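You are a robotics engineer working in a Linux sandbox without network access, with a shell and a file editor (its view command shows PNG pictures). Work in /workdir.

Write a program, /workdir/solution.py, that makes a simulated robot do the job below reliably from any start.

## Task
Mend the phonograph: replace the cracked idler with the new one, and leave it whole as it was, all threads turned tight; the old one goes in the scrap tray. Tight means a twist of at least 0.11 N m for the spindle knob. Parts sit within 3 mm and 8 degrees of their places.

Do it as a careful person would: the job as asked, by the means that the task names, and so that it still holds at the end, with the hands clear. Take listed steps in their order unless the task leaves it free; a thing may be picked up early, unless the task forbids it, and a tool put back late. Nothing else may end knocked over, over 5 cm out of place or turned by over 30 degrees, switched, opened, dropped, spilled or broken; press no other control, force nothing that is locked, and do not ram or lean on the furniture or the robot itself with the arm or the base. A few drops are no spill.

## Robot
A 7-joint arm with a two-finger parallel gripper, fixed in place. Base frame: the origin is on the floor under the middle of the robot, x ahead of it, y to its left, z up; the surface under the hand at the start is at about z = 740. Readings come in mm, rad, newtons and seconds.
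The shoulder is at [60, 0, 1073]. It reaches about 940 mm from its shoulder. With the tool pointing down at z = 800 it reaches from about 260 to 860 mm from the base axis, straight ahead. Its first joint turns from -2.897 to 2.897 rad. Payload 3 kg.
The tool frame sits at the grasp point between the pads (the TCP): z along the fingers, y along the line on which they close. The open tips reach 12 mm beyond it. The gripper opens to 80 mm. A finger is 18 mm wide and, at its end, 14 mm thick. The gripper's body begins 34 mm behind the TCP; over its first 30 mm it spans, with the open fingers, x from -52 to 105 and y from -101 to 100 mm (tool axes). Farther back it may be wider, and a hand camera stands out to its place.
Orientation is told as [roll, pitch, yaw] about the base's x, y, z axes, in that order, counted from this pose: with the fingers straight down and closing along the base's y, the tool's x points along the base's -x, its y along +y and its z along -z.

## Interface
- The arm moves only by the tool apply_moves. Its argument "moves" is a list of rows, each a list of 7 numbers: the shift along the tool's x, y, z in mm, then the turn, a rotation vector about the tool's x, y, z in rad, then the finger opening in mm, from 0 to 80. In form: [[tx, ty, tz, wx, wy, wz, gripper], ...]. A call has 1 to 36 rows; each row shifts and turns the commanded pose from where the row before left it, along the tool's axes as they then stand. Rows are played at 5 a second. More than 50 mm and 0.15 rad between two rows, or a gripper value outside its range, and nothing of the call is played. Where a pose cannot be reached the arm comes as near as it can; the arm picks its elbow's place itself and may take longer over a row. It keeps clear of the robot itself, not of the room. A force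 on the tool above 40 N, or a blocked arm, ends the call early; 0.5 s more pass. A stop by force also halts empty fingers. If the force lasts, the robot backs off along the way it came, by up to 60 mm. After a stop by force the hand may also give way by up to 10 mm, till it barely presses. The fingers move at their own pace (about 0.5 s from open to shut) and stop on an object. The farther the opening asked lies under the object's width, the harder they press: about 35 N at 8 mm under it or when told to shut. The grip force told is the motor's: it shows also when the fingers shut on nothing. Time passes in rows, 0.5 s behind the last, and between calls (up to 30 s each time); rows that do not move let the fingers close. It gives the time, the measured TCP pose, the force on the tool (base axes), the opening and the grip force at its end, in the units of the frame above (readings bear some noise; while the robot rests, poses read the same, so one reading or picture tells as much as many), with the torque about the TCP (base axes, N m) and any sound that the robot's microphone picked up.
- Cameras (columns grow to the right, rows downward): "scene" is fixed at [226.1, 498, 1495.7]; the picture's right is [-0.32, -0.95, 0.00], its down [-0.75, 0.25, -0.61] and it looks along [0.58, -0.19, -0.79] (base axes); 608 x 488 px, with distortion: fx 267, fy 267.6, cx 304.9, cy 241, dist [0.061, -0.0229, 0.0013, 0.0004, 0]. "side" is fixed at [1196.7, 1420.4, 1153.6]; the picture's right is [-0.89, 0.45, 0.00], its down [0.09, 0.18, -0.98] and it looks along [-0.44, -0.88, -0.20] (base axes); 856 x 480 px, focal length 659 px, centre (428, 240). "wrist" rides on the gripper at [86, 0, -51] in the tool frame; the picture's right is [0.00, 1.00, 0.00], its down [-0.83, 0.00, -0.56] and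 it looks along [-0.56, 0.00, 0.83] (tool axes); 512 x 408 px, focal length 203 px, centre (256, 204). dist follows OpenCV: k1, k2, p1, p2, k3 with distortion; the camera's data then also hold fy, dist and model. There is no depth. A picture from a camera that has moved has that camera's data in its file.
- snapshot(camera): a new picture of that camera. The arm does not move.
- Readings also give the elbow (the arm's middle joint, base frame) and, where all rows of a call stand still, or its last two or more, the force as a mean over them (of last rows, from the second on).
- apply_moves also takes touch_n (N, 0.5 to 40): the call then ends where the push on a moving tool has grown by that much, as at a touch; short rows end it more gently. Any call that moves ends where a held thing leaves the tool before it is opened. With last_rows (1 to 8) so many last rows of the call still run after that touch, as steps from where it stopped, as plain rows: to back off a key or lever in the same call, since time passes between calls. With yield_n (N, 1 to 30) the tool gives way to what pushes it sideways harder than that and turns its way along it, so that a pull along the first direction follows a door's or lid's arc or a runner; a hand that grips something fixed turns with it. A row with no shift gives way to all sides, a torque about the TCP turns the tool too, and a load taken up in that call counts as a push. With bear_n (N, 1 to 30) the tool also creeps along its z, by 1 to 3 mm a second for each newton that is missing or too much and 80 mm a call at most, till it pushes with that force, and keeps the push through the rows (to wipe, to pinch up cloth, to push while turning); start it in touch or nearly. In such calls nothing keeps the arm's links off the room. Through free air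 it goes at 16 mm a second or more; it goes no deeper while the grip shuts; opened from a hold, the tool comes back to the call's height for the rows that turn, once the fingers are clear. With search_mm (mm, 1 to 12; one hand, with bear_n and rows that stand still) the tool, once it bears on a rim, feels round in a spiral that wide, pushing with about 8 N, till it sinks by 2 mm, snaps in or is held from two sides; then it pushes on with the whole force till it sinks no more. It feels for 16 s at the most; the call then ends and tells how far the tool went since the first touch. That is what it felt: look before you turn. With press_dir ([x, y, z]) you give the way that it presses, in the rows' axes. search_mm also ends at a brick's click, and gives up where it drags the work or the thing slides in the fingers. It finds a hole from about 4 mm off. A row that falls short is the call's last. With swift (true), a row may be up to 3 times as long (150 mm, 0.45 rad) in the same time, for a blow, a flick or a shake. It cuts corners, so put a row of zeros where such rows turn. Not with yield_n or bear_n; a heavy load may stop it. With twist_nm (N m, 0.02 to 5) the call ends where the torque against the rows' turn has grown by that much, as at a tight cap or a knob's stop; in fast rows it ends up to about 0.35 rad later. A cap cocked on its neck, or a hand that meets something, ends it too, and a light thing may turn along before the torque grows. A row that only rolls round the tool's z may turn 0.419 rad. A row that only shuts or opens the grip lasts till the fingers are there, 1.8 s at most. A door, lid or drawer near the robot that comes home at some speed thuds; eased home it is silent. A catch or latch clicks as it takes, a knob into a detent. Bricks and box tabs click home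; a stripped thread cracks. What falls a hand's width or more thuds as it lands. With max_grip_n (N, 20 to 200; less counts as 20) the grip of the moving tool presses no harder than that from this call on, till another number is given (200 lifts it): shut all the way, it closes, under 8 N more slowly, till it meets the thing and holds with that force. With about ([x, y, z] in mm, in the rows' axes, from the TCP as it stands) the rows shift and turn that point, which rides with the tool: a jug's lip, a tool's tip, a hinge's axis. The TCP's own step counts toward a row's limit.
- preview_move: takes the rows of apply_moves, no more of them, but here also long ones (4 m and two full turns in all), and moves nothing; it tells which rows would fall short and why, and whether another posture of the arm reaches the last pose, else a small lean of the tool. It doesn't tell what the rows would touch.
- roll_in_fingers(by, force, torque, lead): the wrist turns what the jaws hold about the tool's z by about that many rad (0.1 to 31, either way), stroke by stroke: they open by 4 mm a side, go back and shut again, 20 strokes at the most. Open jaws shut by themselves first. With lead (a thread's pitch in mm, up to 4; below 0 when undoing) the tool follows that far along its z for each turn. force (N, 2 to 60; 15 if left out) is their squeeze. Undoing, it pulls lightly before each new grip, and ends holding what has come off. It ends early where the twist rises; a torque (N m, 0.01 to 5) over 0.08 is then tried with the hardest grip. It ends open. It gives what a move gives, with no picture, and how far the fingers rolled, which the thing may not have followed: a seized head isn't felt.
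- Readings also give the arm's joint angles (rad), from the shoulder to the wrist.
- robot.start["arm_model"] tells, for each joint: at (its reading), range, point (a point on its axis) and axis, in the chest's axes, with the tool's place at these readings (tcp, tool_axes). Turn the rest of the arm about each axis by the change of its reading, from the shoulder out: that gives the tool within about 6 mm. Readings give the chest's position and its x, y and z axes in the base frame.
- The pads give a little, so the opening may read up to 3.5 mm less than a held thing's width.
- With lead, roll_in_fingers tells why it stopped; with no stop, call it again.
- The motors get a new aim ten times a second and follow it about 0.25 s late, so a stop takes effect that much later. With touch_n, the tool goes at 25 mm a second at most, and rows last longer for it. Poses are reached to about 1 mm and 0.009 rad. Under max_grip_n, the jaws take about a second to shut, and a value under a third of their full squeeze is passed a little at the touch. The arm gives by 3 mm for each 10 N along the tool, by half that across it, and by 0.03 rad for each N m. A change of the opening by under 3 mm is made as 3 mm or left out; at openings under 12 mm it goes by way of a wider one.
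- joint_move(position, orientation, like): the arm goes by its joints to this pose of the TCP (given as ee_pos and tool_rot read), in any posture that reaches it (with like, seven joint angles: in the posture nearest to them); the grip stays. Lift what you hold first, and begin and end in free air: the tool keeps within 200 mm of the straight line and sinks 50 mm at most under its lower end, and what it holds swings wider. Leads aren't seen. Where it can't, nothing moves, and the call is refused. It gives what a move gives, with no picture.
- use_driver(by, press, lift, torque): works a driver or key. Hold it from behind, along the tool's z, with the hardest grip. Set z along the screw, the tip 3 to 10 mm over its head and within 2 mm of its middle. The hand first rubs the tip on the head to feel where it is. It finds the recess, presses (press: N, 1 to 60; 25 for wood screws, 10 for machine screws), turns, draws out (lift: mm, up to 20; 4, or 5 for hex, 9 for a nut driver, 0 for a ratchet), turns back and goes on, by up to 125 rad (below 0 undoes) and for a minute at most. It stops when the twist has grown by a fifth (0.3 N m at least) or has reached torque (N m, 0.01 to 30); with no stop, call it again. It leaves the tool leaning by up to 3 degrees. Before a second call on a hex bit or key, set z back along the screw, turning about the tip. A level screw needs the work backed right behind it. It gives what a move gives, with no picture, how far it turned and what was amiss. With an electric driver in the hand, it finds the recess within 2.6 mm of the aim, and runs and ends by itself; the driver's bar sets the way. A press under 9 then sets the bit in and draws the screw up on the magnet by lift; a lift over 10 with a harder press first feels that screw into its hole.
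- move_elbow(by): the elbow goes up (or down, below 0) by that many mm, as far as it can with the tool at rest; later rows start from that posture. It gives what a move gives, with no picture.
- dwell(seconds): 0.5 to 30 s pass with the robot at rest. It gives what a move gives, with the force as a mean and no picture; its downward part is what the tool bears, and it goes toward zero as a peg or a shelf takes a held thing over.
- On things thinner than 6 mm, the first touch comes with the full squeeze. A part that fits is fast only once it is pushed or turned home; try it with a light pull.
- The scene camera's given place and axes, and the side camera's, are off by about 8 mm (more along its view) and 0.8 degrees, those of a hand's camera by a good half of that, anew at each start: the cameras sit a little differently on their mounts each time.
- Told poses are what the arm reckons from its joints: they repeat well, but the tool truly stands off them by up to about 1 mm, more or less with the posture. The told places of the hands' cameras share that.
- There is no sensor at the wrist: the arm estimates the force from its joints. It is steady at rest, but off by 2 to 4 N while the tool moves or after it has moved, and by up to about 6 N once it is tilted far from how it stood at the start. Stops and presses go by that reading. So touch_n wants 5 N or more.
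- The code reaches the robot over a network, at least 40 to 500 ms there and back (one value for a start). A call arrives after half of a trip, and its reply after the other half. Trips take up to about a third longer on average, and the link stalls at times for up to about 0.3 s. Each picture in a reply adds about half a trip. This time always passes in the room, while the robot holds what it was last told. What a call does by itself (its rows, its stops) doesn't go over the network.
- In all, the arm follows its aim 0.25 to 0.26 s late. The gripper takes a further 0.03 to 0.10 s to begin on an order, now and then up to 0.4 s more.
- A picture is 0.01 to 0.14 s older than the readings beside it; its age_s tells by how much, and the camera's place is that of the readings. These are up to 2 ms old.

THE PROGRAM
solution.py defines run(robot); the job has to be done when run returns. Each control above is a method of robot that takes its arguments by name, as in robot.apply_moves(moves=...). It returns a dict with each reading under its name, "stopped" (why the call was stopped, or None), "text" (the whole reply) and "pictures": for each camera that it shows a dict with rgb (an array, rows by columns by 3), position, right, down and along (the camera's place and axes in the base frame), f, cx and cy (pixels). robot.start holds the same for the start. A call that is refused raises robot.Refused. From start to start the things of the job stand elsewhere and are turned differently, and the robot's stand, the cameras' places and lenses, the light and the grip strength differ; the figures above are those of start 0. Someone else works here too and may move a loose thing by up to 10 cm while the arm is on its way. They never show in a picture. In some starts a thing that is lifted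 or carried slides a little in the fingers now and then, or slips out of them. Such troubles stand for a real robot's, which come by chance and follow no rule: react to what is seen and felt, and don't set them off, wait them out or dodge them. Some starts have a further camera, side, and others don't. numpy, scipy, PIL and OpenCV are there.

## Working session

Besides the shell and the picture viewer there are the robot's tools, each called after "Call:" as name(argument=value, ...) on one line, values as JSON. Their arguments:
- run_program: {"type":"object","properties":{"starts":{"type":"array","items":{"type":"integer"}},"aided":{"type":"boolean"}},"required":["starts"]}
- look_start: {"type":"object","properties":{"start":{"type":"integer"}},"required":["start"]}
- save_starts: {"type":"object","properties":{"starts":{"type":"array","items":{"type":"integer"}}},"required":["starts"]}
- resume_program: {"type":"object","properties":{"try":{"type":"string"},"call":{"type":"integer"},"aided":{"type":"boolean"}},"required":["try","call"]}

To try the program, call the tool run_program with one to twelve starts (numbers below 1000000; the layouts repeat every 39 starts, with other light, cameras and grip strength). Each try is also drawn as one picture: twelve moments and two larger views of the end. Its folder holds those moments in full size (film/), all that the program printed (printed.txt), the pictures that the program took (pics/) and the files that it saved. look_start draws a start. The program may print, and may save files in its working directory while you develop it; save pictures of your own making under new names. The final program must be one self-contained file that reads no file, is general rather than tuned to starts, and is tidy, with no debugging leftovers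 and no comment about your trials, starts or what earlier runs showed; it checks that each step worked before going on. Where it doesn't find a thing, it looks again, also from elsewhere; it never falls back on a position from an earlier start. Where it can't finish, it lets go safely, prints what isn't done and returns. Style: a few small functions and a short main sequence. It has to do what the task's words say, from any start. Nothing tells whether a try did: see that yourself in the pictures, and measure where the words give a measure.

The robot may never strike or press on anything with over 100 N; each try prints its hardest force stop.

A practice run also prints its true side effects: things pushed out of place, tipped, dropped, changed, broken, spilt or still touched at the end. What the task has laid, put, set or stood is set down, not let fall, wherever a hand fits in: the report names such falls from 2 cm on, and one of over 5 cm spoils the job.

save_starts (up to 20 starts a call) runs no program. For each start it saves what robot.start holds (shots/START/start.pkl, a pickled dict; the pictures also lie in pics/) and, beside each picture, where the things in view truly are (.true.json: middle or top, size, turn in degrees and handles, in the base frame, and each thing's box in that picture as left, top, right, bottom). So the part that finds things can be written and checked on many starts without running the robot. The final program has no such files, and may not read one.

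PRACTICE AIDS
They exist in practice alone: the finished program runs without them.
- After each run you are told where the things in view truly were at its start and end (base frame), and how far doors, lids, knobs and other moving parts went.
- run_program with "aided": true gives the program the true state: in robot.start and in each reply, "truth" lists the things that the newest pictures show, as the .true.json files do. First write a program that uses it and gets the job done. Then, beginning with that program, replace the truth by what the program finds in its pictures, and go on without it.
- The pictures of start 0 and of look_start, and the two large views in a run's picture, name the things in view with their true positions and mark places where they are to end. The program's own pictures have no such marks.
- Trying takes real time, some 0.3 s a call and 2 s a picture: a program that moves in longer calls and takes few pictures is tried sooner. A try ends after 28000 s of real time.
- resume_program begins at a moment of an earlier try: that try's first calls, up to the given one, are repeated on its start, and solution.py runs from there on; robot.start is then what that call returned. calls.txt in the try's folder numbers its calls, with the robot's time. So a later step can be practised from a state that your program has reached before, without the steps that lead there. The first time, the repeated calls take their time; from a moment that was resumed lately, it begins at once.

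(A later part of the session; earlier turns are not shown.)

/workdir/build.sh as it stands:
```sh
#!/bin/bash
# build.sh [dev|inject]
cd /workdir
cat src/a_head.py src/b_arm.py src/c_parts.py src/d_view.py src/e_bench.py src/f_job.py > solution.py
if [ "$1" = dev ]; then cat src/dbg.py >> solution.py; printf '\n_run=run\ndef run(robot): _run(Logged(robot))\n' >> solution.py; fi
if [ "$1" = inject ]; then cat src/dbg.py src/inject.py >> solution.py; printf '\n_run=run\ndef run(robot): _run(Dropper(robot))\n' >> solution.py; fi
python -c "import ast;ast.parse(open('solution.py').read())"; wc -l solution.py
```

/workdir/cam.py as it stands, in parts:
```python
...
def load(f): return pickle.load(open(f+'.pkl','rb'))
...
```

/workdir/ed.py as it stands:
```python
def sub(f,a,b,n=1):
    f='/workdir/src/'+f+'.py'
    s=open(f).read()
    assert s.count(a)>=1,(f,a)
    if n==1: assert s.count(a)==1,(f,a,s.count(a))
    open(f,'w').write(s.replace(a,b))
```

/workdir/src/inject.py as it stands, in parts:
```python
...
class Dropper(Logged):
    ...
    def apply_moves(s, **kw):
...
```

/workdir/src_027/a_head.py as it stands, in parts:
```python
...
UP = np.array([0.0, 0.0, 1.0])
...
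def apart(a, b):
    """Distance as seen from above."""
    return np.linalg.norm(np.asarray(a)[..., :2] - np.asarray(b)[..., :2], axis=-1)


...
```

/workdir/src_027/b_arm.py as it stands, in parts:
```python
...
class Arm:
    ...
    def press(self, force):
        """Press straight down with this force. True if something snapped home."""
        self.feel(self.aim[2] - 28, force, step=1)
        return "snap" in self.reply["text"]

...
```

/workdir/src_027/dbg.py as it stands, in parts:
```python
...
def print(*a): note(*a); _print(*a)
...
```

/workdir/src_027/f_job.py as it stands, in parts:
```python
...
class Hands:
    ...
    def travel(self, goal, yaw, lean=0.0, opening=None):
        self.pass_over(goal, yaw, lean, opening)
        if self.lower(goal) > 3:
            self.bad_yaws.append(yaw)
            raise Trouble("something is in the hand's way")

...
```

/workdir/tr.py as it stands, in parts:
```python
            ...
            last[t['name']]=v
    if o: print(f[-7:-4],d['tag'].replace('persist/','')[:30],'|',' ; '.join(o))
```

```bash
cd /workdir && sed -n 183,200p runs/028_start82/log.txt | cut -c1-600; echo; for r in runs/027_start7[0-9] runs/027_start8[01] runs/024_*; do echo $r; grep -h "press\b\|press/\|press_on/release" $r/log.txt | sed -E 's/persist\///; s/ q \[[^]]*\]//; s/ el [0-9]+//' | cut -c1-330; done
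```

```text
185 slip_on/travel/pass_over/rise/move/apply_moves  t 279.9 p [740.2, 104.9, 871.9] e  r [0.0, 0.0, 0.127] F [-0.1, -0.7, -0.6] Mz 0.1 w 14.0 24.1 q [0.07, 0.06] el 1272 
186 press_on/slip_on/travel/pass_over/move/apply_moves  t 281.3 p [741.4, 185.9, 870.0] e  r [-0.003, 0.005, 0.232] F [-0.1, -0.3, 0.4] Mz -0.09 w 14.0 24.3 q [0.1, 0.09] el 1255 
187 press_on/slip_on/travel/lower/feel/apply_moves {'touch_n': 6.0} t 283.9 p [741.2, 186.9, 828.3] e  r [-0.002, 0.004, 0.232] F [0.4, 0.3, -0.7] Mz 0.13 w 14.0 24.1 q [0.1, 0.09] el 1236 
188 persist/press_on/slip_on/lower/feel/apply_moves {'touch_n': 6.0} t 285.7 p [741.6, 186.7, 820.9] e  r [-0.002, 0.004, 0.232] F [-1.5, -0.5, 0.0] Mz -0.01 w 14.0 23.6 q [0.1, 0.09] el 1232 ['stopped in row 6: TOUCH']
189 persist/press_on/slip_on/lower/feel/apply_moves {'touch_n': 6.0} t 287.0 p [741.1, 186.5, 816.5] e  r [-0.002, 0.004, 0.232] F [0.3, -0.2, -0.7] Mz 0.06 w 14.0 24.1 q [0.09, 0.09] el 1231 ['stopped in row 3: TOUCH']
190 persist/press_on/press/feel/apply_moves {'touch_n': 18} t 289.7 p [741.2, 186.5, 816.5] e  r [-0.002, 0.004, 0.232] F [-1.0, -0.3, 0.7] Mz -0.07 w 14.0 24.0 q [0.09, 0.09] el 1231 ['stopped in row 11: TOUCH']
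191 persist/press_on/press/feel/apply_moves {'touch_n': 27} t 294.0 p [742.2, 186.7, 814.0] e  r [0.0, -0.003, 0.232] F [-1.7, -0.7, 3.7] Mz 0.04 w 14.0 23.5 q [0.09, 0.09] el 1229 ['stopped in row 18: TOUCH']
192 persist/press_on/release/grip/stay/apply_moves  t 295.6 p [741.8, 186.7, 813.8] e  r [0.0, 0.004, 0.234] F [0.04, -0.26, 2.31] Mz 0.02 w 24.1 0.1 q [0.09, 0.09] el 1229 ['stops so far: 1, the hardest at 93 N', 'stopped in row 1: the force on the tool passed its limit at 93 N (the readings are from after the stop); the commanded pose is now the measured one']
the arm was stopped (stopped in row 1: the force on the tool passed its limit at 93 N (the readings are from after the stop); the commanded pose is now the measured one); trying again
193 persist/let_go/rise/move/apply_moves  t 296.8 p [740.7, 187.0, 919.6] e  r [0.0, 0.002, 0.232] F [0.1, -1.5, 0.0] Mz -0.07 w 24.1 0.0 q [0.11, 0.08] el 1276 ['stops so far: 1, the hardest at 93 N']
194 persist/let_go/move/apply_moves  t 297.6 p [741.7, 186.6, 919.6] e  r [-0.001, 0.004, 0.234] F [0.7, -1.3, 0.3] Mz -0.03 w 24.1 0.1 q [0.11, 0.08] el 1275 ['stops so far: 1, the hardest at 93 N']
195 persist/lookouts/travel/pass_over/move/apply_moves  t 298.7 p [693.5, 149.8, 919.2] e  r [0.0, -0.002, 0.233] F [-1.2, -1.1, -0.6] Mz -0.11 w 24.1 0.0 q [0.11, 0.04] el 1315 ['stops so far: 1, the hardest at 93 N']
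196 persist/lookouts/look snapshot
197 press_on/approach/travel/pass_over/move/apply_moves  t 300.6 p [740.2, 186.5, 869.4] e  r [0.0, 0.0, 0.233] F [0.0, -0.6, -0.3] Mz 0.01 w 24.1 0.0 q [0.1, 0.08] el 1257 ['stops so far: 1, the hardest at 93 N']
198 press_on/approach/travel/lower/feel/apply_moves {'touch_n': 6.0} t 302.4 p [740.7, 186.7, 846.3] e  r [0.0, -0.002, 0.233] F [1.3, 0.3, 0.4] Mz 0.13 w 24.1 0.0 q [0.1, 0.09] el 1246 ['stops so far: 1, the hardest at 93 N']
199 persist/press_on/approach/inspect/look snapshot
200 persist/press_on/touch_top/move/apply_moves  t 304.2 p [740.1, 186.2, 835.0] e  r [0.0, -0.002, 0.233] F [0.9, -0.4, 0.8] Mz 0.06 w 0.0 18.8 q [0.1, 0.09] el 1242 ['stops so far: 1, the hardest at 93 N']
201 persist/press_on/touch_top/feel/apply_moves {'touch_n': 6.0} t 306.1 p [740.4, 186.9, 826.0] e  r [0.0, -0.002, 0.233] F [0.8, 0.2, 2.0] Mz 0.09 w 0.0 18.5 q [0.09, 0.09] el 1237 ['stops so far: 1, the hardest at 93 N', 'stopped in row 6: TOUCH']

runs/027_start70
145 press_on/press/feel {'touch_n': 18} t 264.0 p [721.3, 132.9, 816.0] e [0.7, 0.5, 27.0] r [-0.002, -0.002, 0.155] F [0.2, -0.7, 1.1] Mz 0.03 w 13.8 41.0 ['heard: snap', 'stopped in row 13: TOUCH']
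146 press_on/release/grip/stay  t 265.1 p [721.3, 132.9, 815.9] e [0.7, 0.5, -0.1] r [-0.002, -0.002, 0.155] F [0.27, -0.66, 0.14] Mz 0.04 w 23.9 0.1 
runs/027_start71
146 press_on/press/feel {'touch_n': 18} t 253.4 p [640.9, 130.5, 815.0] e [1.0, -0.1, 26.8] r [0.0, -0.002, 0.162] F [-0.3, 0.1, -2.2] Mz 0.09 w 13.8 38.3 ['heard: snap', 'stopped in row 10: TOUCH']
147 press_on/release/grip/stay  t 254.5 p [640.1, 130.4, 815.4] e [0.2, -0.2, 0.4] r [0.0, -0.002, 0.162] F [-1.93, 0.65, -2.58] Mz 0.01 w 23.9 0.0 
runs/027_start72
151 press_on/press/feel {'touch_n': 18} t 254.8 p [702.2, 296.9, 816.6] e [0.9, 0.6, 27.6] r [-0.002, -0.007, 0.401] F [2.1, -0.6, 1.4] Mz -0.03 w 13.9 31.1 ['stopped in row 12: TOUCH']
152 press_on/press/feel {'touch_n': 27} t 258.5 p [702.6, 296.9, 814.5] e [1.3, 0.6, 25.9] r [0.0, -0.004, 0.401] F [0.5, -1.3, 5.0] Mz -0.15 w 13.9 30.9 ['stops so far: 1, the hardest at 40 N', 'stopped in row 16: the force on the tool passed its limit at 40 N (the readings are from after the stop); the commanded pose is now th
153 press_on/release/grip/stay  t 259.7 p [702.3, 296.7, 814.4] e [-0.3, -0.2, -0.1] r [0.0, -0.002, 0.401] F [0.52, -1.36, 1.09] Mz -0.1 w 24.0 0.0 ['stops so far: 1, the hardest at 40 N']
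160 press_on/press/feel {'touch_n': 33} t 271.1 p [701.3, 296.0, 825.3] e [-0.2, -0.2, 26.7] r [0.0, 0.0, 0.401] F [-4.2, -0.3, 6.2] Mz 0.12 w 0.0 24.8 ['heard: snap', 'stops so far: 1, the hardest at 40 N', 'stopped in row 20: TOUCH']
runs/027_start73
146 press_on/press/feel {'touch_n': 18} t 258.6 p [704.1, 195.6, 815.9] e [0.1, 0.0, 26.6] r [0.005, 0.002, 0.244] F [-1.7, -0.1, -0.5] Mz -0.06 w 13.8 35.5 ['heard: snap', 'stopped in row 11: TOUCH']
147 press_on/release/grip/stay  t 259.7 p [704.2, 195.7, 816.1] e [0.2, 0.1, 0.2] r [0.005, 0.002, 0.244] F [0.15, 0.92, 0.25] Mz -0.16 w 23.8 0.0 
runs/027_start74
151 press_on/press/feel {'touch_n': 18} t 246.2 p [755.0, 185.9, 816.1] e [-0.4, -0.2, 26.8] r [0.0, 0.0, 0.22] F [-2.0, 0.6, -0.7] Mz 0.08 w 13.8 26.9 ['heard: snap', 'stopped in row 11: TOUCH']
152 press_on/release/grip/stay  t 247.0 p [755.0, 185.9, 816.2] e [-0.4, -0.2, 0.1] r [0.0, 0.0, 0.22] F [-0.8, 0.48, -1.06] Mz 0.1 w 23.7 0.0 
runs/027_start75
146 press_on/press/feel {'touch_n': 18} t 248.8 p [753.1, 90.7, 817.9] e [0.4, 0.6, 27.9] r [-0.002, -0.005, 0.073] F [-0.2, 1.0, 2.6] Mz -0.01 w 14.0 42.5 ['stopped in row 11: TOUCH']
147 press_on/press/feel {'touch_n': 27} t 252.5 p [752.7, 90.9, 816.9] e [-0.0, 0.8, 27.0] r [-0.002, -0.005, 0.073] F [0.7, 1.4, 4.4] Mz 0.02 w 13.8 43.0 ['heard: snap', 'stopped in row 15: TOUCH']
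148 press_on/release/grip/stay  t 253.5 p [753.0, 90.2, 815.9] e [0.3, 0.1, -1.0] r [-0.002, -0.005, 0.073] F [0.26, 0.92, 2.0] Mz 0.04 w 23.8 0.1 
runs/027_start76
148 press_on/press/feel {'touch_n': 18} t 237.6 p [675.8, 127.9, 817.0] e [1.1, 0.2, 27.1] r [0.002, -0.002, 0.147] F [1.4, 1.3, 1.3] Mz 0.3 w 13.8 29.2 ['heard: snap', 'stopped in row 11: TOUCH']
149 press_on/release/grip/stay  t 238.4 p [674.4, 127.6, 816.3] e [-0.3, -0.1, -0.7] r [0.002, -0.002, 0.147] F [2.18, 0.88, -0.29] Mz 0.24 w 24.0 0.0 
runs/027_start77
147 press_on/press/feel {'touch_n': 18} t 255.6 p [674.1, 126.9, 816.9] e [0.3, 0.0, 27.9] r [0.003, -0.007, 0.15] F [0.7, -0.9, 2.1] Mz -0.02 w 14.0 34.3 ['stopped in row 11: TOUCH']
148 press_on/press/feel {'touch_n': 27} t 259.7 p [675.2, 126.8, 814.6] e [1.4, -0.1, 25.7] r [0.0, -0.005, 0.152] F [-0.5, -1.2, 4.0] Mz 0.08 w 13.7 34.1 ['heard: snap', 'stopped in row 17: TOUCH']
149 press_on/release/grip/stay  t 260.8 p [674.4, 126.6, 814.5] e [0.6, -0.3, -0.1] r [0.0, 0.0, 0.152] F [1.84, -0.9, 2.86] Mz 0.1 w 23.8 0.1 
runs/027_start78
150 press_on/press/feel {'touch_n': 18} t 266.1 p [667.1, 288.3, 816.0] e [0.6, 0.4, 26.3] r [-0.002, -0.007, 0.405] F [1.3, -0.6, 1.5] Mz -0.08 w 13.8 25.3 ['heard: snap', 'stopped in row 13: TOUCH']
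151 press_on/release/grip/stay  t 267.2 p [666.5, 287.6, 816.0] e [-0.0, -0.3, 0.0] r [-0.002, -0.007, 0.405] F [1.43, -1.23, 0.19] Mz -0.07 w 24.0 0.1 
runs/027_start79
152 press_on/press/feel {'touch_n': 18} t 268.5 p [698.2, 278.1, 815.8] e [1.2, 0.5, 27.0] r [-0.004, 0.0, 0.373] F [-0.5, 1.0, 0.8] Mz -0.15 w 13.7 34.5 ['heard: snap', 'stopped in row 12: TOUCH']
153 press_on/release/grip/stay  t 269.6 p [698.1, 278.1, 815.7] e [1.1, 0.5, -0.1] r [-0.004, 0.0, 0.373] F [-0.44, 1.14, -0.15] Mz -0.07 w 23.8 0.0 
runs/027_start80
145 press_on/press/feel {'touch_n': 18} t 258.2 p [699.0, 134.5, 816.3] e [0.7, -0.8, 27.0] r [-0.002, -0.004, 0.152] F [0.7, -1.0, 0.9] Mz 0.1 w 13.7 35.2 ['heard: snap', 'stopped in row 11: TOUCH']
146 press_on/release/grip/stay  t 259.3 p [698.3, 135.5, 816.1] e [-0.0, 0.2, -0.2] r [-0.002, -0.004, 0.152] F [1.05, -0.76, 0.73] Mz 0.16 w 23.8 0.0 
runs/027_start81
150 press_on/press/feel {'touch_n': 18} t 281.5 p [767.8, 186.5, 815.6] e [-0.0, -0.3, 26.5] r [0.003, -0.004, 0.213] F [0.9, -0.1, 4.2] Mz 0.02 w 13.9 28.4 ['heard: snap', 'stopped in row 12: TOUCH']
151 press_on/release/grip/stay  t 282.6 p [767.2, 186.8, 814.9] e [-0.6, 0.0, -0.7] r [0.003, -0.004, 0.213] F [1.03, 0.2, 2.56] Mz 0.01 w 23.9 0.0 
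runs/024_start56
147 press_on/press/feel {'touch_n': 18} t 276.3 p [742.1, 248.6, 815.8] e [0.3, -0.6, 27.9] r [0.002, 0.002, 0.306] F [0.8, 0.7, 3.8] Mz 0.07 w 13.9 32.0 ['stopped in row 12: TOUCH']
148 press_on/press/feel {'touch_n': 29} t 281.1 p [742.8, 249.1, 813.5] e [1.0, -0.1, 25.7] r [0.003, -0.009, 0.307] F [3.2, 0.7, 4.1] Mz -0.01 w 13.9 32.0 ['heard: snap', 'stopped in row 20: TOUCH']
149 press_on/release/grip/stay  t 282.2 p [742.4, 248.8, 813.4] e [0.6, -0.4, -0.1] r [-0.006, -0.003, 0.307] F [2.1, 0.35, 4.35] Mz 0.14 w 23.9 0.1 
runs/024_start59
151 press_on/press/feel {'touch_n': 18} t 279.6 p [852.5, 71.4, 817.9] e [-0.1, -0.2, 27.8] r [-0.002, 0.103, 3.136] F [-2.7, 1.1, 1.8] Mz 0.12 w 14.0 30.0 ['stopped in row 12: TOUCH']
152 press_on/press/feel {'touch_n': 29} t 284.2 p [852.3, 71.4, 816.3] e [-0.3, -0.2, 26.4] r [-0.002, 0.11, 3.138] F [-3.0, 1.0, 2.7] Mz 0.06 w 13.8 29.8 ['heard: snap', 'stopped in row 19: TOUCH']
153 press_on/release/grip/stay  t 285.7 p [852.3, 71.3, 816.1] e [-0.3, -0.3, -0.2] r [-0.002, 0.11, 3.138] F [-0.76, 0.32, -1.07] Mz 0.05 w 23.9 0.0 
runs/024_start60
148 press_on/press/feel {'touch_n': 18} t 257.3 p [730.4, 242.2, 816.2] e [0.4, 0.6, 26.9] r [0.002, -0.005, 0.305] F [1.7, -0.2, 2.6] Mz -0.05 w 13.7 24.4 ['heard: snap', 'stopped in row 11: TOUCH']
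149 press_on/release/grip/stay  t 258.4 p [730.0, 241.2, 816.0] e [-0.0, -0.4, -0.2] r [0.002, -0.005, 0.305] F [1.52, 0.04, 1.47] Mz -0.05 w 23.8 0.1 
runs/024_start61
148 press_on/press/feel {'touch_n': 18} t 263.9 p [750.9, 194.6, 816.5] e [0.8, 0.6, 27.9] r [0.005, -0.009, 0.23] F [0.0, 1.5, 3.0] Mz -0.04 w 13.8 42.0 ['stopped in row 12: TOUCH']
149 press_on/press/feel {'touch_n': 29} t 268.4 p [751.4, 194.8, 814.2] e [1.3, 0.8, 25.7] r [0.009, -0.012, 0.232] F [-0.6, 1.5, 3.5] Mz -0.07 w 13.8 42.4 ['heard: snap', 'stopped in row 19: TOUCH']
150 press_on/release/grip/stay  t 269.4 p [750.6, 194.5, 814.1] e [0.5, 0.5, -0.1] r [0.0, -0.009, 0.23] F [2.51, 2.53, 1.72] Mz -0.01 w 23.8 0.0 
runs/024_start62
147 press_on/press/feel {'touch_n': 18} t 235.9 p [680.0, 190.7, 816.3] e [0.6, -0.3, 27.1] r [0.0, -0.002, 0.258] F [-0.7, 0.7, 3.4] Mz 0.2 w 13.7 38.9 ['heard: snap', 'stopped in row 11: TOUCH']
148 press_on/release/grip/stay  t 236.7 p [679.9, 191.6, 815.8] e [0.5, 0.6, -0.5] r [0.0, -0.002, 0.26] F [-0.78, 0.89, 2.28] Mz 0.02 w 23.5 0.0 
runs/024_start63
144 press_on/press/feel {'touch_n': 18} t 269.3 p [700.3, 239.2, 815.7] e [0.6, 0.4, 26.7] r [0.0, 0.0, 0.312] F [1.0, -0.3, 1.2] Mz 0.17 w 14.0 28.7 ['heard: snap', 'stopped in row 12: TOUCH']
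145 press_on/release/grip/stay  t 270.6 p [700.3, 239.3, 815.6] e [0.6, 0.5, -0.1] r [0.0, 0.0, 0.312] F [1.04, -0.71, 0.76] Mz 0.15 w 23.8 0.1 
runs/024_start64
146 press_on/press/feel {'touch_n': 18} t 246.2 p [695.5, 182.2, 816.3] e [0.3, 0.5, 26.8] r [0.003, -0.011, 0.237] F [-0.8, 0.4, 2.3] Mz -0.03 w 13.8 30.6 ['heard: snap', 'stopped in row 12: TOUCH']
147 press_on/release/grip/stay  t 247.2 p [695.1, 181.7, 816.7] e [-0.1, -0.0, 0.4] r [0.002, 0.001, 0.237] F [-0.76, 0.43, 1.15] Mz 0.0 w 23.8 0.0 
runs/024_start65
147 press_on/press/feel {'touch_n': 18} t 258.6 p [699.3, 138.0, 816.2] e [0.6, -0.5, 27.0] r [-0.001, 0.0, 0.166] F [0.8, -0.2, 0.5] Mz 0.01 w 13.9 24.6 ['heard: snap', 'stopped in row 11: TOUCH']
148 press_on/release/grip/stay  t 259.7 p [698.6, 138.8, 816.2] e [-0.1, 0.3, 0.0] r [-0.001, 0.0, 0.166] F [0.31, -0.21, -0.26] Mz -0.05 w 23.8 0.0 
runs/024_start66
151 press_on/press/feel {'touch_n': 18} t 269.2 p [774.1, 176.6, 817.3] e [0.3, 0.6, 28.0] r [0.001, -0.007, 0.203] F [0.2, -1.6, 3.1] Mz -0.12 w 13.9 28.9 ['stopped in row 12: TOUCH']
152 press_on/press/feel {'touch_n': 29} t 273.4 p [774.2, 176.6, 816.1] e [0.4, 0.6, 26.8] r [0.002, 0.0, 0.202] F [-0.2, -1.5, 5.1] Mz -0.01 w 13.9 29.0 ['heard: snap', 'stopped in row 18: TOUCH']
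153 press_on/release/grip/stay  t 274.5 p [773.1, 176.3, 814.7] e [-0.7, 0.3, -1.4] r [0.002, 0.0, 0.202] F [1.27, -1.12, 1.39] Mz 0.08 w 23.7 0.0 
runs/024_start67
144 press_on/press/feel {'touch_n': 18} t 232.7 p [715.8, 147.7, 816.8] e [0.4, 0.4, 27.8] r [0.002, -0.005, 0.164] F [0.3, -0.3, 4.4] Mz -0.17 w 14.1 29.2 ['stopped in row 11: TOUCH']
145 press_on/press/feel {'touch_n': 29} t 235.7 p [715.8, 147.7, 814.4] e [0.4, 0.4, 25.6] r [0.002, -0.005, 0.164] F [0.2, -0.4, 3.5] Mz -0.11 w 14.1 28.3 ['heard: snap', 'stops so far: 1, the hardest at 40 N', 'stopped in row 13: the force on the tool passed its limit at 40 N (the readings are from after the stop); the command
146 press_on/release/grip/stay  t 236.8 p [715.7, 147.7, 814.4] e [-0.1, 0.0, 0.0] r [0.002, -0.005, 0.164] F [0.42, -0.37, 2.3] Mz -0.12 w 24.2 0.0 ['stops so far: 1, the hardest at 40 N']
runs/024_start68
146 press_on/press/feel {'touch_n': 18} t 258.0 p [720.3, 185.7, 818.3] e [0.1, -0.0, 28.1] r [0.0, -0.002, 0.23] F [-0.2, 0.1, 0.5] Mz -0.06 w 13.6 42.5 ['stopped in row 12: TOUCH']
147 press_on/press/feel {'touch_n': 29} t 261.9 p [719.9, 185.8, 817.0] e [-0.3, 0.1, 26.7] r [-0.002, -0.002, 0.232] F [0.2, 0.5, 3.8] Mz -0.05 w 13.6 43.0 ['heard: snap', 'stopped in row 16: TOUCH']
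148 press_on/release/grip/stay  t 262.9 p [719.9, 185.5, 815.7] e [-0.3, -0.2, -1.3] r [-0.002, -0.002, 0.232] F [0.6, 0.61, 0.98] Mz -0.04 w 23.6 0.1 
runs/024_start69
147 press_on/press/feel {'touch_n': 18} t 301.6 p [724.8, 127.3, 815.9] e [0.7, 0.1, 26.5] r [0.002, -0.002, 0.14] F [0.0, 1.4, -0.9] Mz 0.1 w 14.0 33.5 ['heard: snap', 'stopped in row 12: TOUCH']
148 press_on/release/grip/stay  t 303.0 p [724.8, 127.3, 815.9] e [0.7, 0.1, 0.0] r [0.002, -0.002, 0.14] F [0.22, 1.87, -1.7] Mz 0.09 w 24.0 0.0 
```

```bash
cd /workdir && sed -n 201,212p runs/028_start82/log.txt | cut -c1-400; sed -n 185,195p runs/028_start82/calls.txt | cut -c1-300; grep -h "hardest at" runs/0*/log.txt | grep "passed its limit" | sed -E 's/persist\///; s/ q \[[^]]*\]//; s/ el [0-9]+//' | cut -c1-260
```

```text
202 persist/press_on/touch_top/rise/move/apply_moves  t 306.8 p [740.1, 186.5, 835.0] e  r [0.0, 0.0, 0.233] F [-1.0, 0.6, -0.1] Mz 0.01 w 0.0 19.3 q [0.1, 0.09] el 1242 ['stops so far: 1, the hardest at 93 N']
203 persist/press_on/feel/apply_moves {'touch_n': 6.0} t 308.9 p [740.6, 187.0, 826.0] e  r [0.0, -0.002, 0.233] F [0.3, -0.3, 1.2] Mz 0.02 w 0.0 19.2 q [0.09, 0.09] el 1237 ['stops so far: 1, the hardest at 93 N', 'stopped in row 7: TOUCH']
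204 persist/press_on/press/feel/apply_moves {'touch_n': 33} t 313.7 p [740.3, 187.1, 824.9] e  r [0.0, -0.006, 0.234] F [-0.6, -0.5, 3.8] Mz 0.06 w 0.0 18.8 q [0.09, 0.09] el 1237 ['heard: snap', 'stops so far: 1, the hardest at 93 N', 'stopped in row 21: TOUCH']
205 persist/press_on/rise/move/apply_moves  t 314.5 p [740.2, 185.7, 838.0] e  r [0.0, -0.002, 0.234] F [0.9, 0.0, -0.5] Mz 0.04 w 0.0 18.4 q [0.09, 0.08] el 1244 ['stops so far: 1, the hardest at 93 N']
206 approach/travel/pass_over/rise/move/apply_moves  t 315.4 p [740.1, 185.9, 868.8] e  r [0.0, -0.003, 0.234] F [0.9, 0.5, -0.1] Mz 0.03 w 0.0 19.2 q [0.1, 0.08] el 1257 ['stops so far: 1, the hardest at 93 N']
207 take/approach/travel/pass_over/move/apply_moves  t 317.4 p [738.9, -126.2, 869.6] e  r [0.002, -0.004, 0.237] F [1.5, -0.5, -1.1] Mz -0.02 w 47.5 0.1 q [0.04, -0.41] el 1270 ['stops so far: 1, the hardest at 93 N']
208 take/approach/travel/lower/move/apply_moves  t 318.4 p [739.1, -127.7, 824.4] e  r [-0.002, -0.002, 0.235] F [0.6, 0.3, -0.6] Mz 0.0 w 47.5 0.0 q [0.03, -0.4] el 1248 ['stops so far: 1, the hardest at 93 N']
209 persist/put_on/take/approach/inspect/look snapshot
210 put_on/take/grip/lower/move/apply_moves  t 319.4 p [739.0, -127.1, 816.2] e  r [-0.002, -0.003, 0.235] F [0.4, 0.1, -0.3] Mz 0.02 w 47.5 0.0 q [0.03, -0.4] el 1244 ['stops so far: 1, the hardest at 93 N']
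211 put_on/take/grip/lower/feel/apply_moves {'touch_n': 6.0} t 320.8 p [738.4, -127.7, 806.2] e  r [-0.002, -0.003, 0.235] F [0.2, 0.0, -0.3] Mz 0.14 w 47.5 0.0 q [0.03, -0.4] el 1240 ['stops so far: 1, the hardest at 93 N']
212 put_on/take/grip/lower/feel/apply_moves {'touch_n': 6.0} t 322.2 p [738.6, -127.7, 793.8] e  r [-0.002, -0.003, 0.235] F [-0.4, -1.0, -0.3] Mz 0.09 w 47.5 0.1 q [0.03, -0.4] el 1233 ['stops so far: 1, the hardest at 93 N']
213 put_on/take/grip/grip/stay/apply_moves  t 323.7 p [738.4, -127.5, 793.7] e  r [-0.002, -0.003, 0.234] F [-0.47, -0.85, 0.0] Mz 0.01 w 36.4 24.0 q [0.03, -0.4] el 1233 ['stops so far: 1, the hardest at 93 N']
185 279.9 s apply_moves
186 281.3 s apply_moves
187 283.9 s apply_moves
188 285.7 s apply_moves
189 287.0 s apply_moves
190 289.7 s apply_moves
191 294.0 s apply_moves
192 295.6 s apply_moves
193 296.8 s apply_moves
194 297.6 s apply_moves
195 298.7 s apply_moves
7 survey/find_platter/move  t 14.6 p [479.8, -131.3, 1089.1] e [-0.2, 268.7, -0.9] r [-0.009, 0.002, 0.0] F [1.2, 4.1, 0.5] Mz 0.0 w 80.0 0.0 ['stops so far: 1, the hardest at 92 N', 'stopped in row 14: the force on the tool passed its limit at 92 N (the readi
16 survey/find_platter/move  t 30.0 p [479.4, -130.8, 1088.1] e [-0.6, 269.2, -1.9] r [-0.003, 0.005, 0.0] F [1.8, 4.5, -0.9] Mz 0.09 w 80.0 0.1 ['stops so far: 2, the hardest at 92 N', 'stopped in row 14: the force on the tool passed its limit at 86 N (the re
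26 survey/find_platter/move  t 47.8 p [480.0, -130.7, 1090.4] e [0.0, 269.3, 0.4] r [-0.002, -0.005, -0.002] F [0.8, -0.5, -0.4] Mz -0.06 w 80.0 0.1 ['stops so far: 3, the hardest at 161 N', 'stopped in row 14: the force on the tool passed its limit at 161 N (
145 press_on/press/feel {'touch_n': 29} t 235.7 p [715.8, 147.7, 814.4] e [0.4, 0.4, 25.6] r [0.002, -0.005, 0.164] F [0.2, -0.4, 3.5] Mz -0.11 w 14.1 28.3 ['heard: snap', 'stops so far: 1, the hardest at 40 N', 'stopped in row 13: the force on the tool passed
152 press_on/press/feel {'touch_n': 27} t 258.5 p [702.6, 296.9, 814.5] e [1.3, 0.6, 25.9] r [0.0, -0.004, 0.401] F [0.5, -1.3, 5.0] Mz -0.15 w 13.9 30.9 ['stops so far: 1, the hardest at 40 N', 'stopped in row 16: the force on the tool passed its limit at 40 
192 press_on/release/grip/stay/apply_moves  t 295.6 p [741.8, 186.7, 813.8] e  r [0.0, 0.004, 0.234] F [0.04, -0.26, 2.31] Mz 0.02 w 24.1 0.1 ['stops so far: 1, the hardest at 93 N', 'stopped in row 1: the force on the tool passed its limit at 93 N (the readin
148 press_on/press/feel/apply_moves {'touch_n': 27} t 268.6 p [647.2, 197.1, 813.5] e  r [0.0, 0.0, 0.283] F [1.4, 2.5, -2.1] Mz 0.15 w 13.9 32.7 ['heard: snap', 'stops so far: 1, the hardest at 40 N', 'stopped in row 15: the force on the tool passed its limit
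```

```bash
cd /workdir && cat runs/028_start82/printed.txt | cut -c1-300 | head -20; cat > solution.py <<'E'
def show(t,r): print(t, r['ee_pos'], r['wrist_force'], r['grip_width'], r['stopped'], [l for l in r['text'].split('\n') if 'heard' in l or 'hardest' in l])
def run(robot):
    show('start',robot.start)
    show('open',robot.apply_moves(moves=[[0,0,0,0,0,0,24]]))
    show('up',robot.apply_moves(moves=[[0,0,-20,0,0,0,24]]))
E
```

```text
DROP cracked idler [648.7, 509.2, 872.3] {'centre': [655.0, 402.0, 753.0], 'yaw': -119.0, 'tilt': 180, 'foot_top_z': [749.0, 758.0]}
the cracked idler slipped out of the fingers; trying again
DROP cracked idler [645.3, 507.5, 801.8] {'centre': [647.0, 507.0, 757.0], 'yaw': -65.0, 'tilt': 180, 'foot_top_z': [753.0, 762.0]}
the cracked idler slipped out of the fingers; trying again
the arm was stopped (stopped in row 1: the force on the tool passed its limit at 93 N (the readings are from after the stop); the commanded pose is now the measured one); trying again
The phonograph is mended.
```

Call:
resume_program(try="028_start82", call=191, aided=true)

```text
start 82: the program ran to its end; ended at 296 s after 2 calls; force stops 1, the hardest at 93 N; side effects: none; picture: runs/029_start82/film.png
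truly, at the start (base frame, mm): phonograph case middle [704.0, 187.0, 797.0], turned 83.0 degrees; new idler middle [717.0, 385.0, 753.0], turned 90.0 degrees; phonograph platter middle [694.0, 148.0, 814.0], turned 83.0 degrees; spindle knob middle [694.0, 148.0, 844.0], turned 83.0 degrees; scrap tray top [647.0, 505.0, 753.0], turned 90.0 degrees; phonograph leaflet middle [422.0, 175.0, 873.0], turned 90.0 degrees
truly, at the end (base frame, mm): phonograph case middle [703.0, 187.0, 797.0], turned 83.0 degrees; new idler middle [740.0, 185.0, 797.0], turned 122.0 degrees; phonograph platter middle [738.0, -129.0, 770.0], turned 83.0 degrees; idler cap middle [740.0, 185.0, 809.0], turned 88.0 degrees; spindle knob middle [679.0, -19.0, 757.0], turned -8.0 degrees; cracked idler middle [645.0, 506.0, 757.0], turned -139.0 degrees; scrap tray top [647.0, 505.0, 753.0], turned 90.0 degrees; project board middle [687.0, 175.0, 744.0], turned 90.0 degrees; phonograph leaflet middle [422.0, 175.0, 873.0], turned 90.0 degrees; scrap tray middle [647.0, 505.0, 761.0], turned 90.0 degrees
start [742.3, 187.0, 814.1] [-1.7, -0.7, 3.7] 14.0 stopped in row 18: the force on the tool changed by as much as was asked; the commanded pose now lies on the row's line, as far along as the tool got []
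open [741.9, 187.0, 813.9] [-0.9, -1.0, 2.1] 24.1 stopped in row 1: the force on the tool passed its limit at 93 N (the readings are from after the stop); the commanded pose is now the measured one ['stops so far: 1, the hardest at 93 N']
up [741.5, 186.8, 833.2] [-0.2, -0.1, 0.8] 24.1 None ['stops so far: 1, the hardest at 93 N']
```

```bash
cd /workdir && cat > solution.py <<'E'
def show(t,r): print(t, r['ee_pos'], r['wrist_force'], r['grip_width'], r['stopped'], [l for l in r['text'].split('\n') if 'heard' in l or 'hardest' in l])
def run(robot):
    show('start',robot.start)
    show('ease',robot.apply_moves(moves=[[0,0,-1.5,0,0,0,0]]))
    show('open',robot.apply_moves(moves=[[0,0,0,0,0,0,24]]))
    show('up',robot.apply_moves(moves=[[0,0,-20,0,0,0,24]]))
E
```

```text
(no output)
```

Call:
resume_program(try="028_start82", call=191, aided=true)

```text
start 82: the program ran to its end; ended at 297 s after 3 calls; force stops 0; side effects: none; picture: runs/030_start82/film.png
truly, at the start (base frame, mm): phonograph case middle [704.0, 187.0, 797.0], turned 83.0 degrees; new idler middle [717.0, 385.0, 753.0], turned 90.0 degrees; phonograph platter middle [694.0, 148.0, 814.0], turned 83.0 degrees; spindle knob middle [694.0, 148.0, 844.0], turned 83.0 degrees; scrap tray top [647.0, 505.0, 753.0], turned 90.0 degrees; phonograph leaflet middle [422.0, 175.0, 873.0], turned 90.0 degrees
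truly, at the end (base frame, mm): phonograph case middle [704.0, 187.0, 797.0], turned 83.0 degrees; new idler middle [741.0, 185.0, 797.0], turned 165.0 degrees; phonograph platter middle [738.0, -129.0, 770.0], turned 83.0 degrees; idler cap middle [740.0, 185.0, 809.0], turned 85.0 degrees; spindle knob middle [679.0, -19.0, 757.0], turned -8.0 degrees; cracked idler middle [645.0, 506.0, 757.0], turned -139.0 degrees; scrap tray top [647.0, 505.0, 753.0], turned 90.0 degrees; project board middle [687.0, 175.0, 744.0], turned 90.0 degrees; phonograph leaflet middle [422.0, 175.0, 873.0], turned 90.0 degrees; scrap tray middle [647.0, 505.0, 761.0], turned 90.0 degrees
start [742.3, 187.0, 814.1] [-1.7, -0.7, 3.7] 14.0 stopped in row 18: the force on the tool changed by as much as was asked; the commanded pose now lies on the row's line, as far along as the tool got []
ease [741.3, 186.4, 814.3] [0.1, -0.1, 1.0] 14.0 None []
open [741.2, 186.4, 814.1] [-0.4, -0.3, -0.2] 24.1 None []
up [741.1, 186.3, 833.8] [-0.1, -0.3, 0.4] 24.1 None []
```

```bash
cd /workdir && for s in 88 89; do cut -c1-250 runs/028_start$s/printed.txt | head -12; grep -n "snapshot" runs/028_start$s/log.txt | sed -E 's/persist\///' | cut -c1-120 | tail -32 | head -20; done; cat vt.py vm.py
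```

```text
DROP spindle knob [705.6, 24.3, 879.5] {'centre': [705.0, 34.0, 757.0], 'yaw': 46.0, 'tilt': 0, 'foot_top_z': [749.0, 765.0]}
the spindle knob slipped out of the fingers; trying again
the fingers did not get round the spindle knob; trying again
DROP cracked idler [711.1, 427.7, 890.2] {'centre': [715.0, 411.0, 753.0], 'yaw': -134.0, 'tilt': 0, 'foot_top_z': [749.0, 758.0]}
the cracked idler slipped out of the fingers; trying again
DROP platter [788.9, -97.8, 858.1] {'centre': [787.0, -98.0, 770.0], 'yaw': 89.0, 'tilt': 0, 'foot_top_z': [749.0, 792.0]}
the platter slipped out of the fingers; trying again
The phonograph is mended.
6:6 survey/look snapshot
9:9 survey/look snapshot
11:11 survey/look snapshot
13:13 survey/look snapshot
15:15 survey/look snapshot
22:22 put_aside/take/approach/inspect/look snapshot
75:76 lookouts/look snapshot
77:78 put_aside/take/approach/seek/<genexpr>/lookouts/look snapshot
81:82 put_aside/take/approach/inspect/look snapshot
85:86 take/approach/inspect/seek/<genexpr>/lookouts/look snapshot
95:95 lookouts/look snapshot
100:100 put_aside/take/approach/inspect/look snapshot
115:115 put_aside/take/approach/inspect/look snapshot
129:129 put_aside/take/approach/inspect/look snapshot
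141:141 scrap/take/approach/inspect/look snapshot
155:156 lookouts/look snapshot
157:158 scrap/take/approach/seek/<genexpr>/lookouts/look snapshot
161:162 scrap/take/approach/inspect/look snapshot
170:171 scrap/look snapshot
175:176 scrap/look snapshot
DROP cracked idler [704.5, 355.3, 873.4] {'centre': [710.0, 330.0, 765.0], 'yaw': -164.0, 'tilt': 34, 'foot_top_z': [745.0, 785.0]}
the cracked idler slipped out of the fingers; trying again
the fingers did not get round the cracked idler; trying again
the fingers did not get round the cracked idler; trying again
the fingers did not get round the cracked idler; trying again
the fingers did not get round the cracked idler; giving up
Not done: put the cracked idler in the scrap tray; fit the new idler; press the cap home; put the platter back; screw the knob on tight.
4:4 survey/find_platter/look snapshot
6:6 survey/look snapshot
9:9 survey/look snapshot
11:11 survey/look snapshot
13:13 survey/look snapshot
15:15 survey/look snapshot
22:22 put_aside/take/approach/inspect/look snapshot
77:77 put_aside/take/approach/inspect/look snapshot
91:91 put_aside/take/approach/inspect/look snapshot
103:103 scrap/take/approach/inspect/look snapshot
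117:118 lookouts/look snapshot
119:120 scrap/take/approach/seek/<genexpr>/lookouts/look snapshot
123:124 scrap/take/approach/inspect/look snapshot
127:128 take/approach/inspect/seek/<genexpr>/lookouts/look snapshot
137:137 lookouts/look snapshot
142:142 scrap/take/approach/inspect/look snapshot
146:146 take/approach/inspect/seek/<genexpr>/lookouts/look snapshot
156:155 lookouts/look snapshot
161:160 scrap/take/approach/inspect/look snapshot
165:164 take/approach/inspect/seek/<genexpr>/lookouts/look snapshot
import pickle,glob,time,re,os
exec(''.join(open(f'/workdir/src/{n}.py').read() for n in ('a_head','b_arm','c_parts','d_view','e_bench')))
def L(f,mount=np.zeros(6)):
    d=pickle.load(open(f,'rb'))
    v=View(d['pic'],np.array(d['ee']),Rotation.from_euler('xyz',d['rot']).as_matrix()@np.diag([-1.,1,-1]),d['w'],mount)
    v.truth={t['name']:t for t in d['truth'] or [] if 'centre' in t}; v.tag=d['tag']; return v
def logof(run):
    f=f'/workdir/runs/{run}/log.txt'
    return open(f if os.path.exists(f) else f'/workdir/runs/{run}/printed.txt').read()
def replay(run):
    c=f'/workdir/runs/{run}/cal.pk'
    if os.path.exists(c): return pickle.load(open(c,'rb'))
    vs=[L(f) for f in sorted(glob.glob(f'/workdir/runs/{run}/v*.pkl'))[:6]]
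    z=float(re.search(r'survey/touch_top/feel.*? p \[[^,]*, [^,]*, ([^]]*)\]',logof(run)).group(1))
    p=at_height(vs[0].truth['phonograph platter']['centre'],z-TIPS-(KNOB.seat[2]+KNOB.height-PLATTER.seat[2]))
    r=calibrate(vs,p); pickle.dump(r,open(c,'wb')); return r
RUNS=[f'019_start{s}' for s in (10,22,0,1,3,9,17,24,32,5,13,30)]+['018_start20']
import sys,cv2,numpy as np,pickle
out=sys.argv[1]; cols=int(sys.argv[2]); sc=float(sys.argv[3]); fs=sys.argv[4:]
ims=[]
for f in fs:
    i=pickle.load(open(f,'rb'))['pic']['rgb'][:,:,::-1].copy()
    i=cv2.resize(i,None,fx=sc,fy=sc,interpolation=cv2.INTER_CUBIC if sc>1 else cv2.INTER_AREA)
    cv2.putText(i,f.split('start')[-1][:-4],(4,i.shape[0]-8),0,.5,(255,0,255),2); ims.append(i)
while len(ims)%cols: ims.append(ims[0]*0)
cv2.imwrite(out,np.vstack([np.hstack(ims[i:i+cols]) for i in range(0,len(ims),cols)]))
```

```bash
cd /workdir && python vm.py m_a.png 3 1 runs/028_start88/v082.pkl runs/028_start88/v086.pkl runs/028_start88/v100.pkl runs/028_start89/v120.pkl runs/028_start89/v124.pkl runs/028_start89/v142.pkl; python - <<'E'
import pickle
for f in ['028_start88/v082','028_start89/v124','028_start89/v142']:
    d=pickle.load(open(f'/workdir/runs/{f}.pkl','rb'))
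    print(f,d['ee'],d['rot'],[(t['name'],t.get('centre'),t.get('tilt')) for t in d['truth'] if 'idler' in t['name'] or 'knob' in t['name']])
E
```

```text
028_start88/v082 [707.9, 30.6, 799.9] [-0.001, 0.4, -1.356] [('new idler', [767.0, 385.0, 753.0], 0), ('spindle knob', [705.0, 34.0, 757.0], 0)]
028_start89/v124 [714.4, 329.1, 793.6] [-0.002, 0.003, -1.45] [('new idler', [767.0, 285.0, 753.0], 0), ('spindle knob', [731.0, -136.0, 757.0], 0), ('cracked idler', [710.0, 330.0, 765.0], 34)]
028_start89/v142 [715.1, 331.0, 794.1] [-0.002, -0.002, -1.447] [('new idler', [767.0, 285.0, 753.0], 0), ('spindle knob', [731.0, -136.0, 757.0], 0), ('cracked idler', [711.0, 329.0, 762.0], 24)]
```

View /workdir/m_a.png

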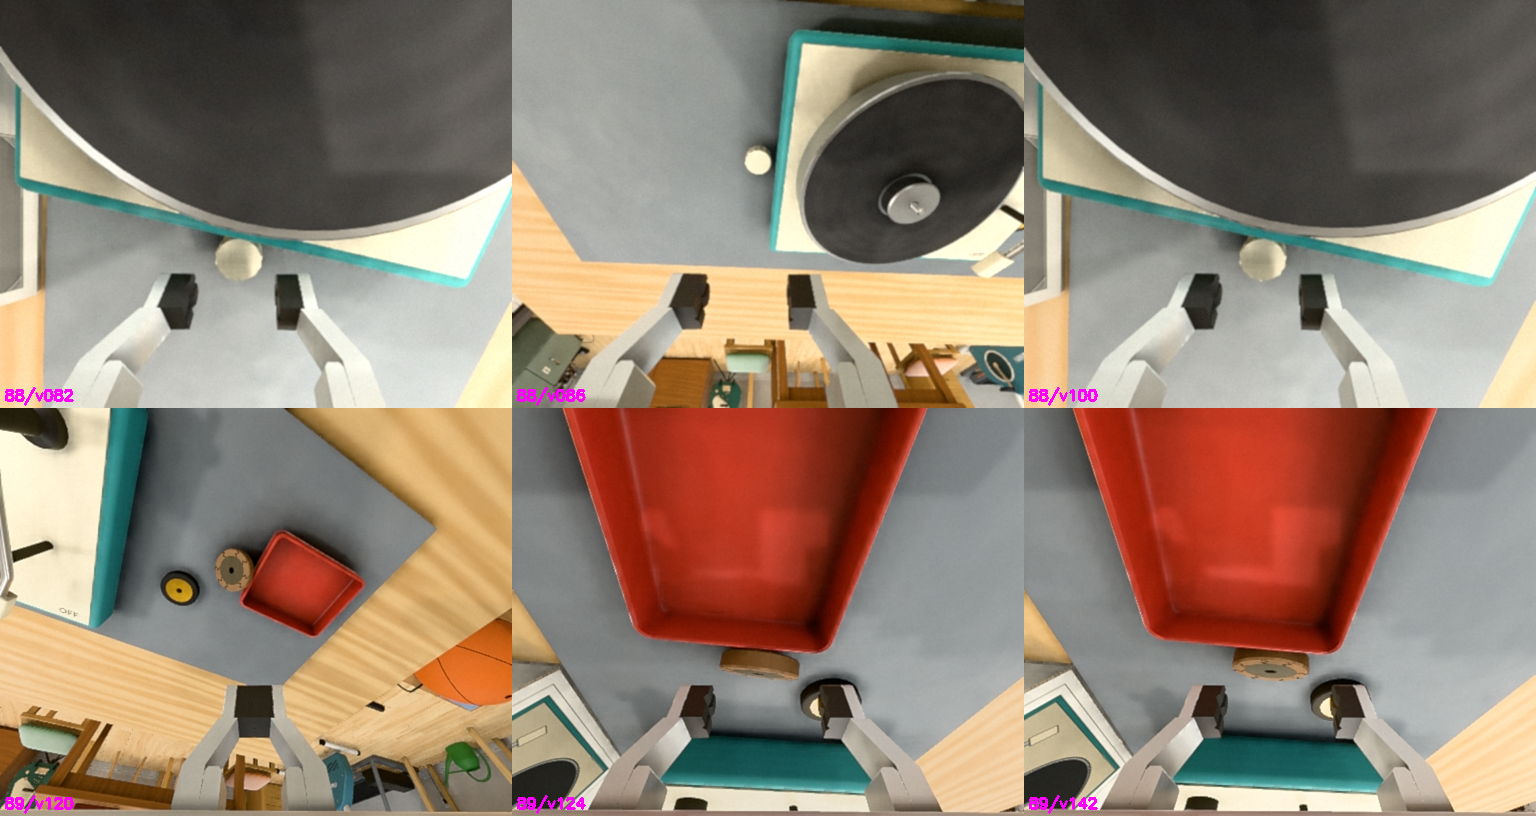

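```bash
cd /workdir && cat ed.py && python - <<'E'
from ed import sub
sub('f_job','''            if np.linalg.norm(bench.places[part] - place) < 5 and apart(arm.aim, tcp) < 5:
                return tcp + bench.places[part] - place
''','''            if np.linalg.norm(bench.places[part] - place) < 5:
                if arm.aim[2] > tcp[2] + 35:        # it showed only from a lookout
                    self.travel(tcp + 30 * UP, yaw, self.lean)
                return tcp + bench.places[part] - place
''')
sub('f_job','''        snapped = arm.press(18) or arm.press(27)
''','''        snapped = arm.press(18)
''')
sub('f_job','''"""Put the cap on its post and press until it snaps home; if need be, once more with the shut fingers."""''','''"""Put the cap on its post and press it home. A hard press is made with the shut fingers, which cannot slide down it."""''')
E
./build.sh dev
```

```text
def sub(f,a,b,n=1):
    f='/workdir/src/'+f+'.py'
    s=open(f).read()
    assert s.count(a)>=1,(f,a)
    if n==1: assert s.count(a)==1,(f,a,s.count(a))
    open(f,'w').write(s.replace(a,b))
975 solution.py
```

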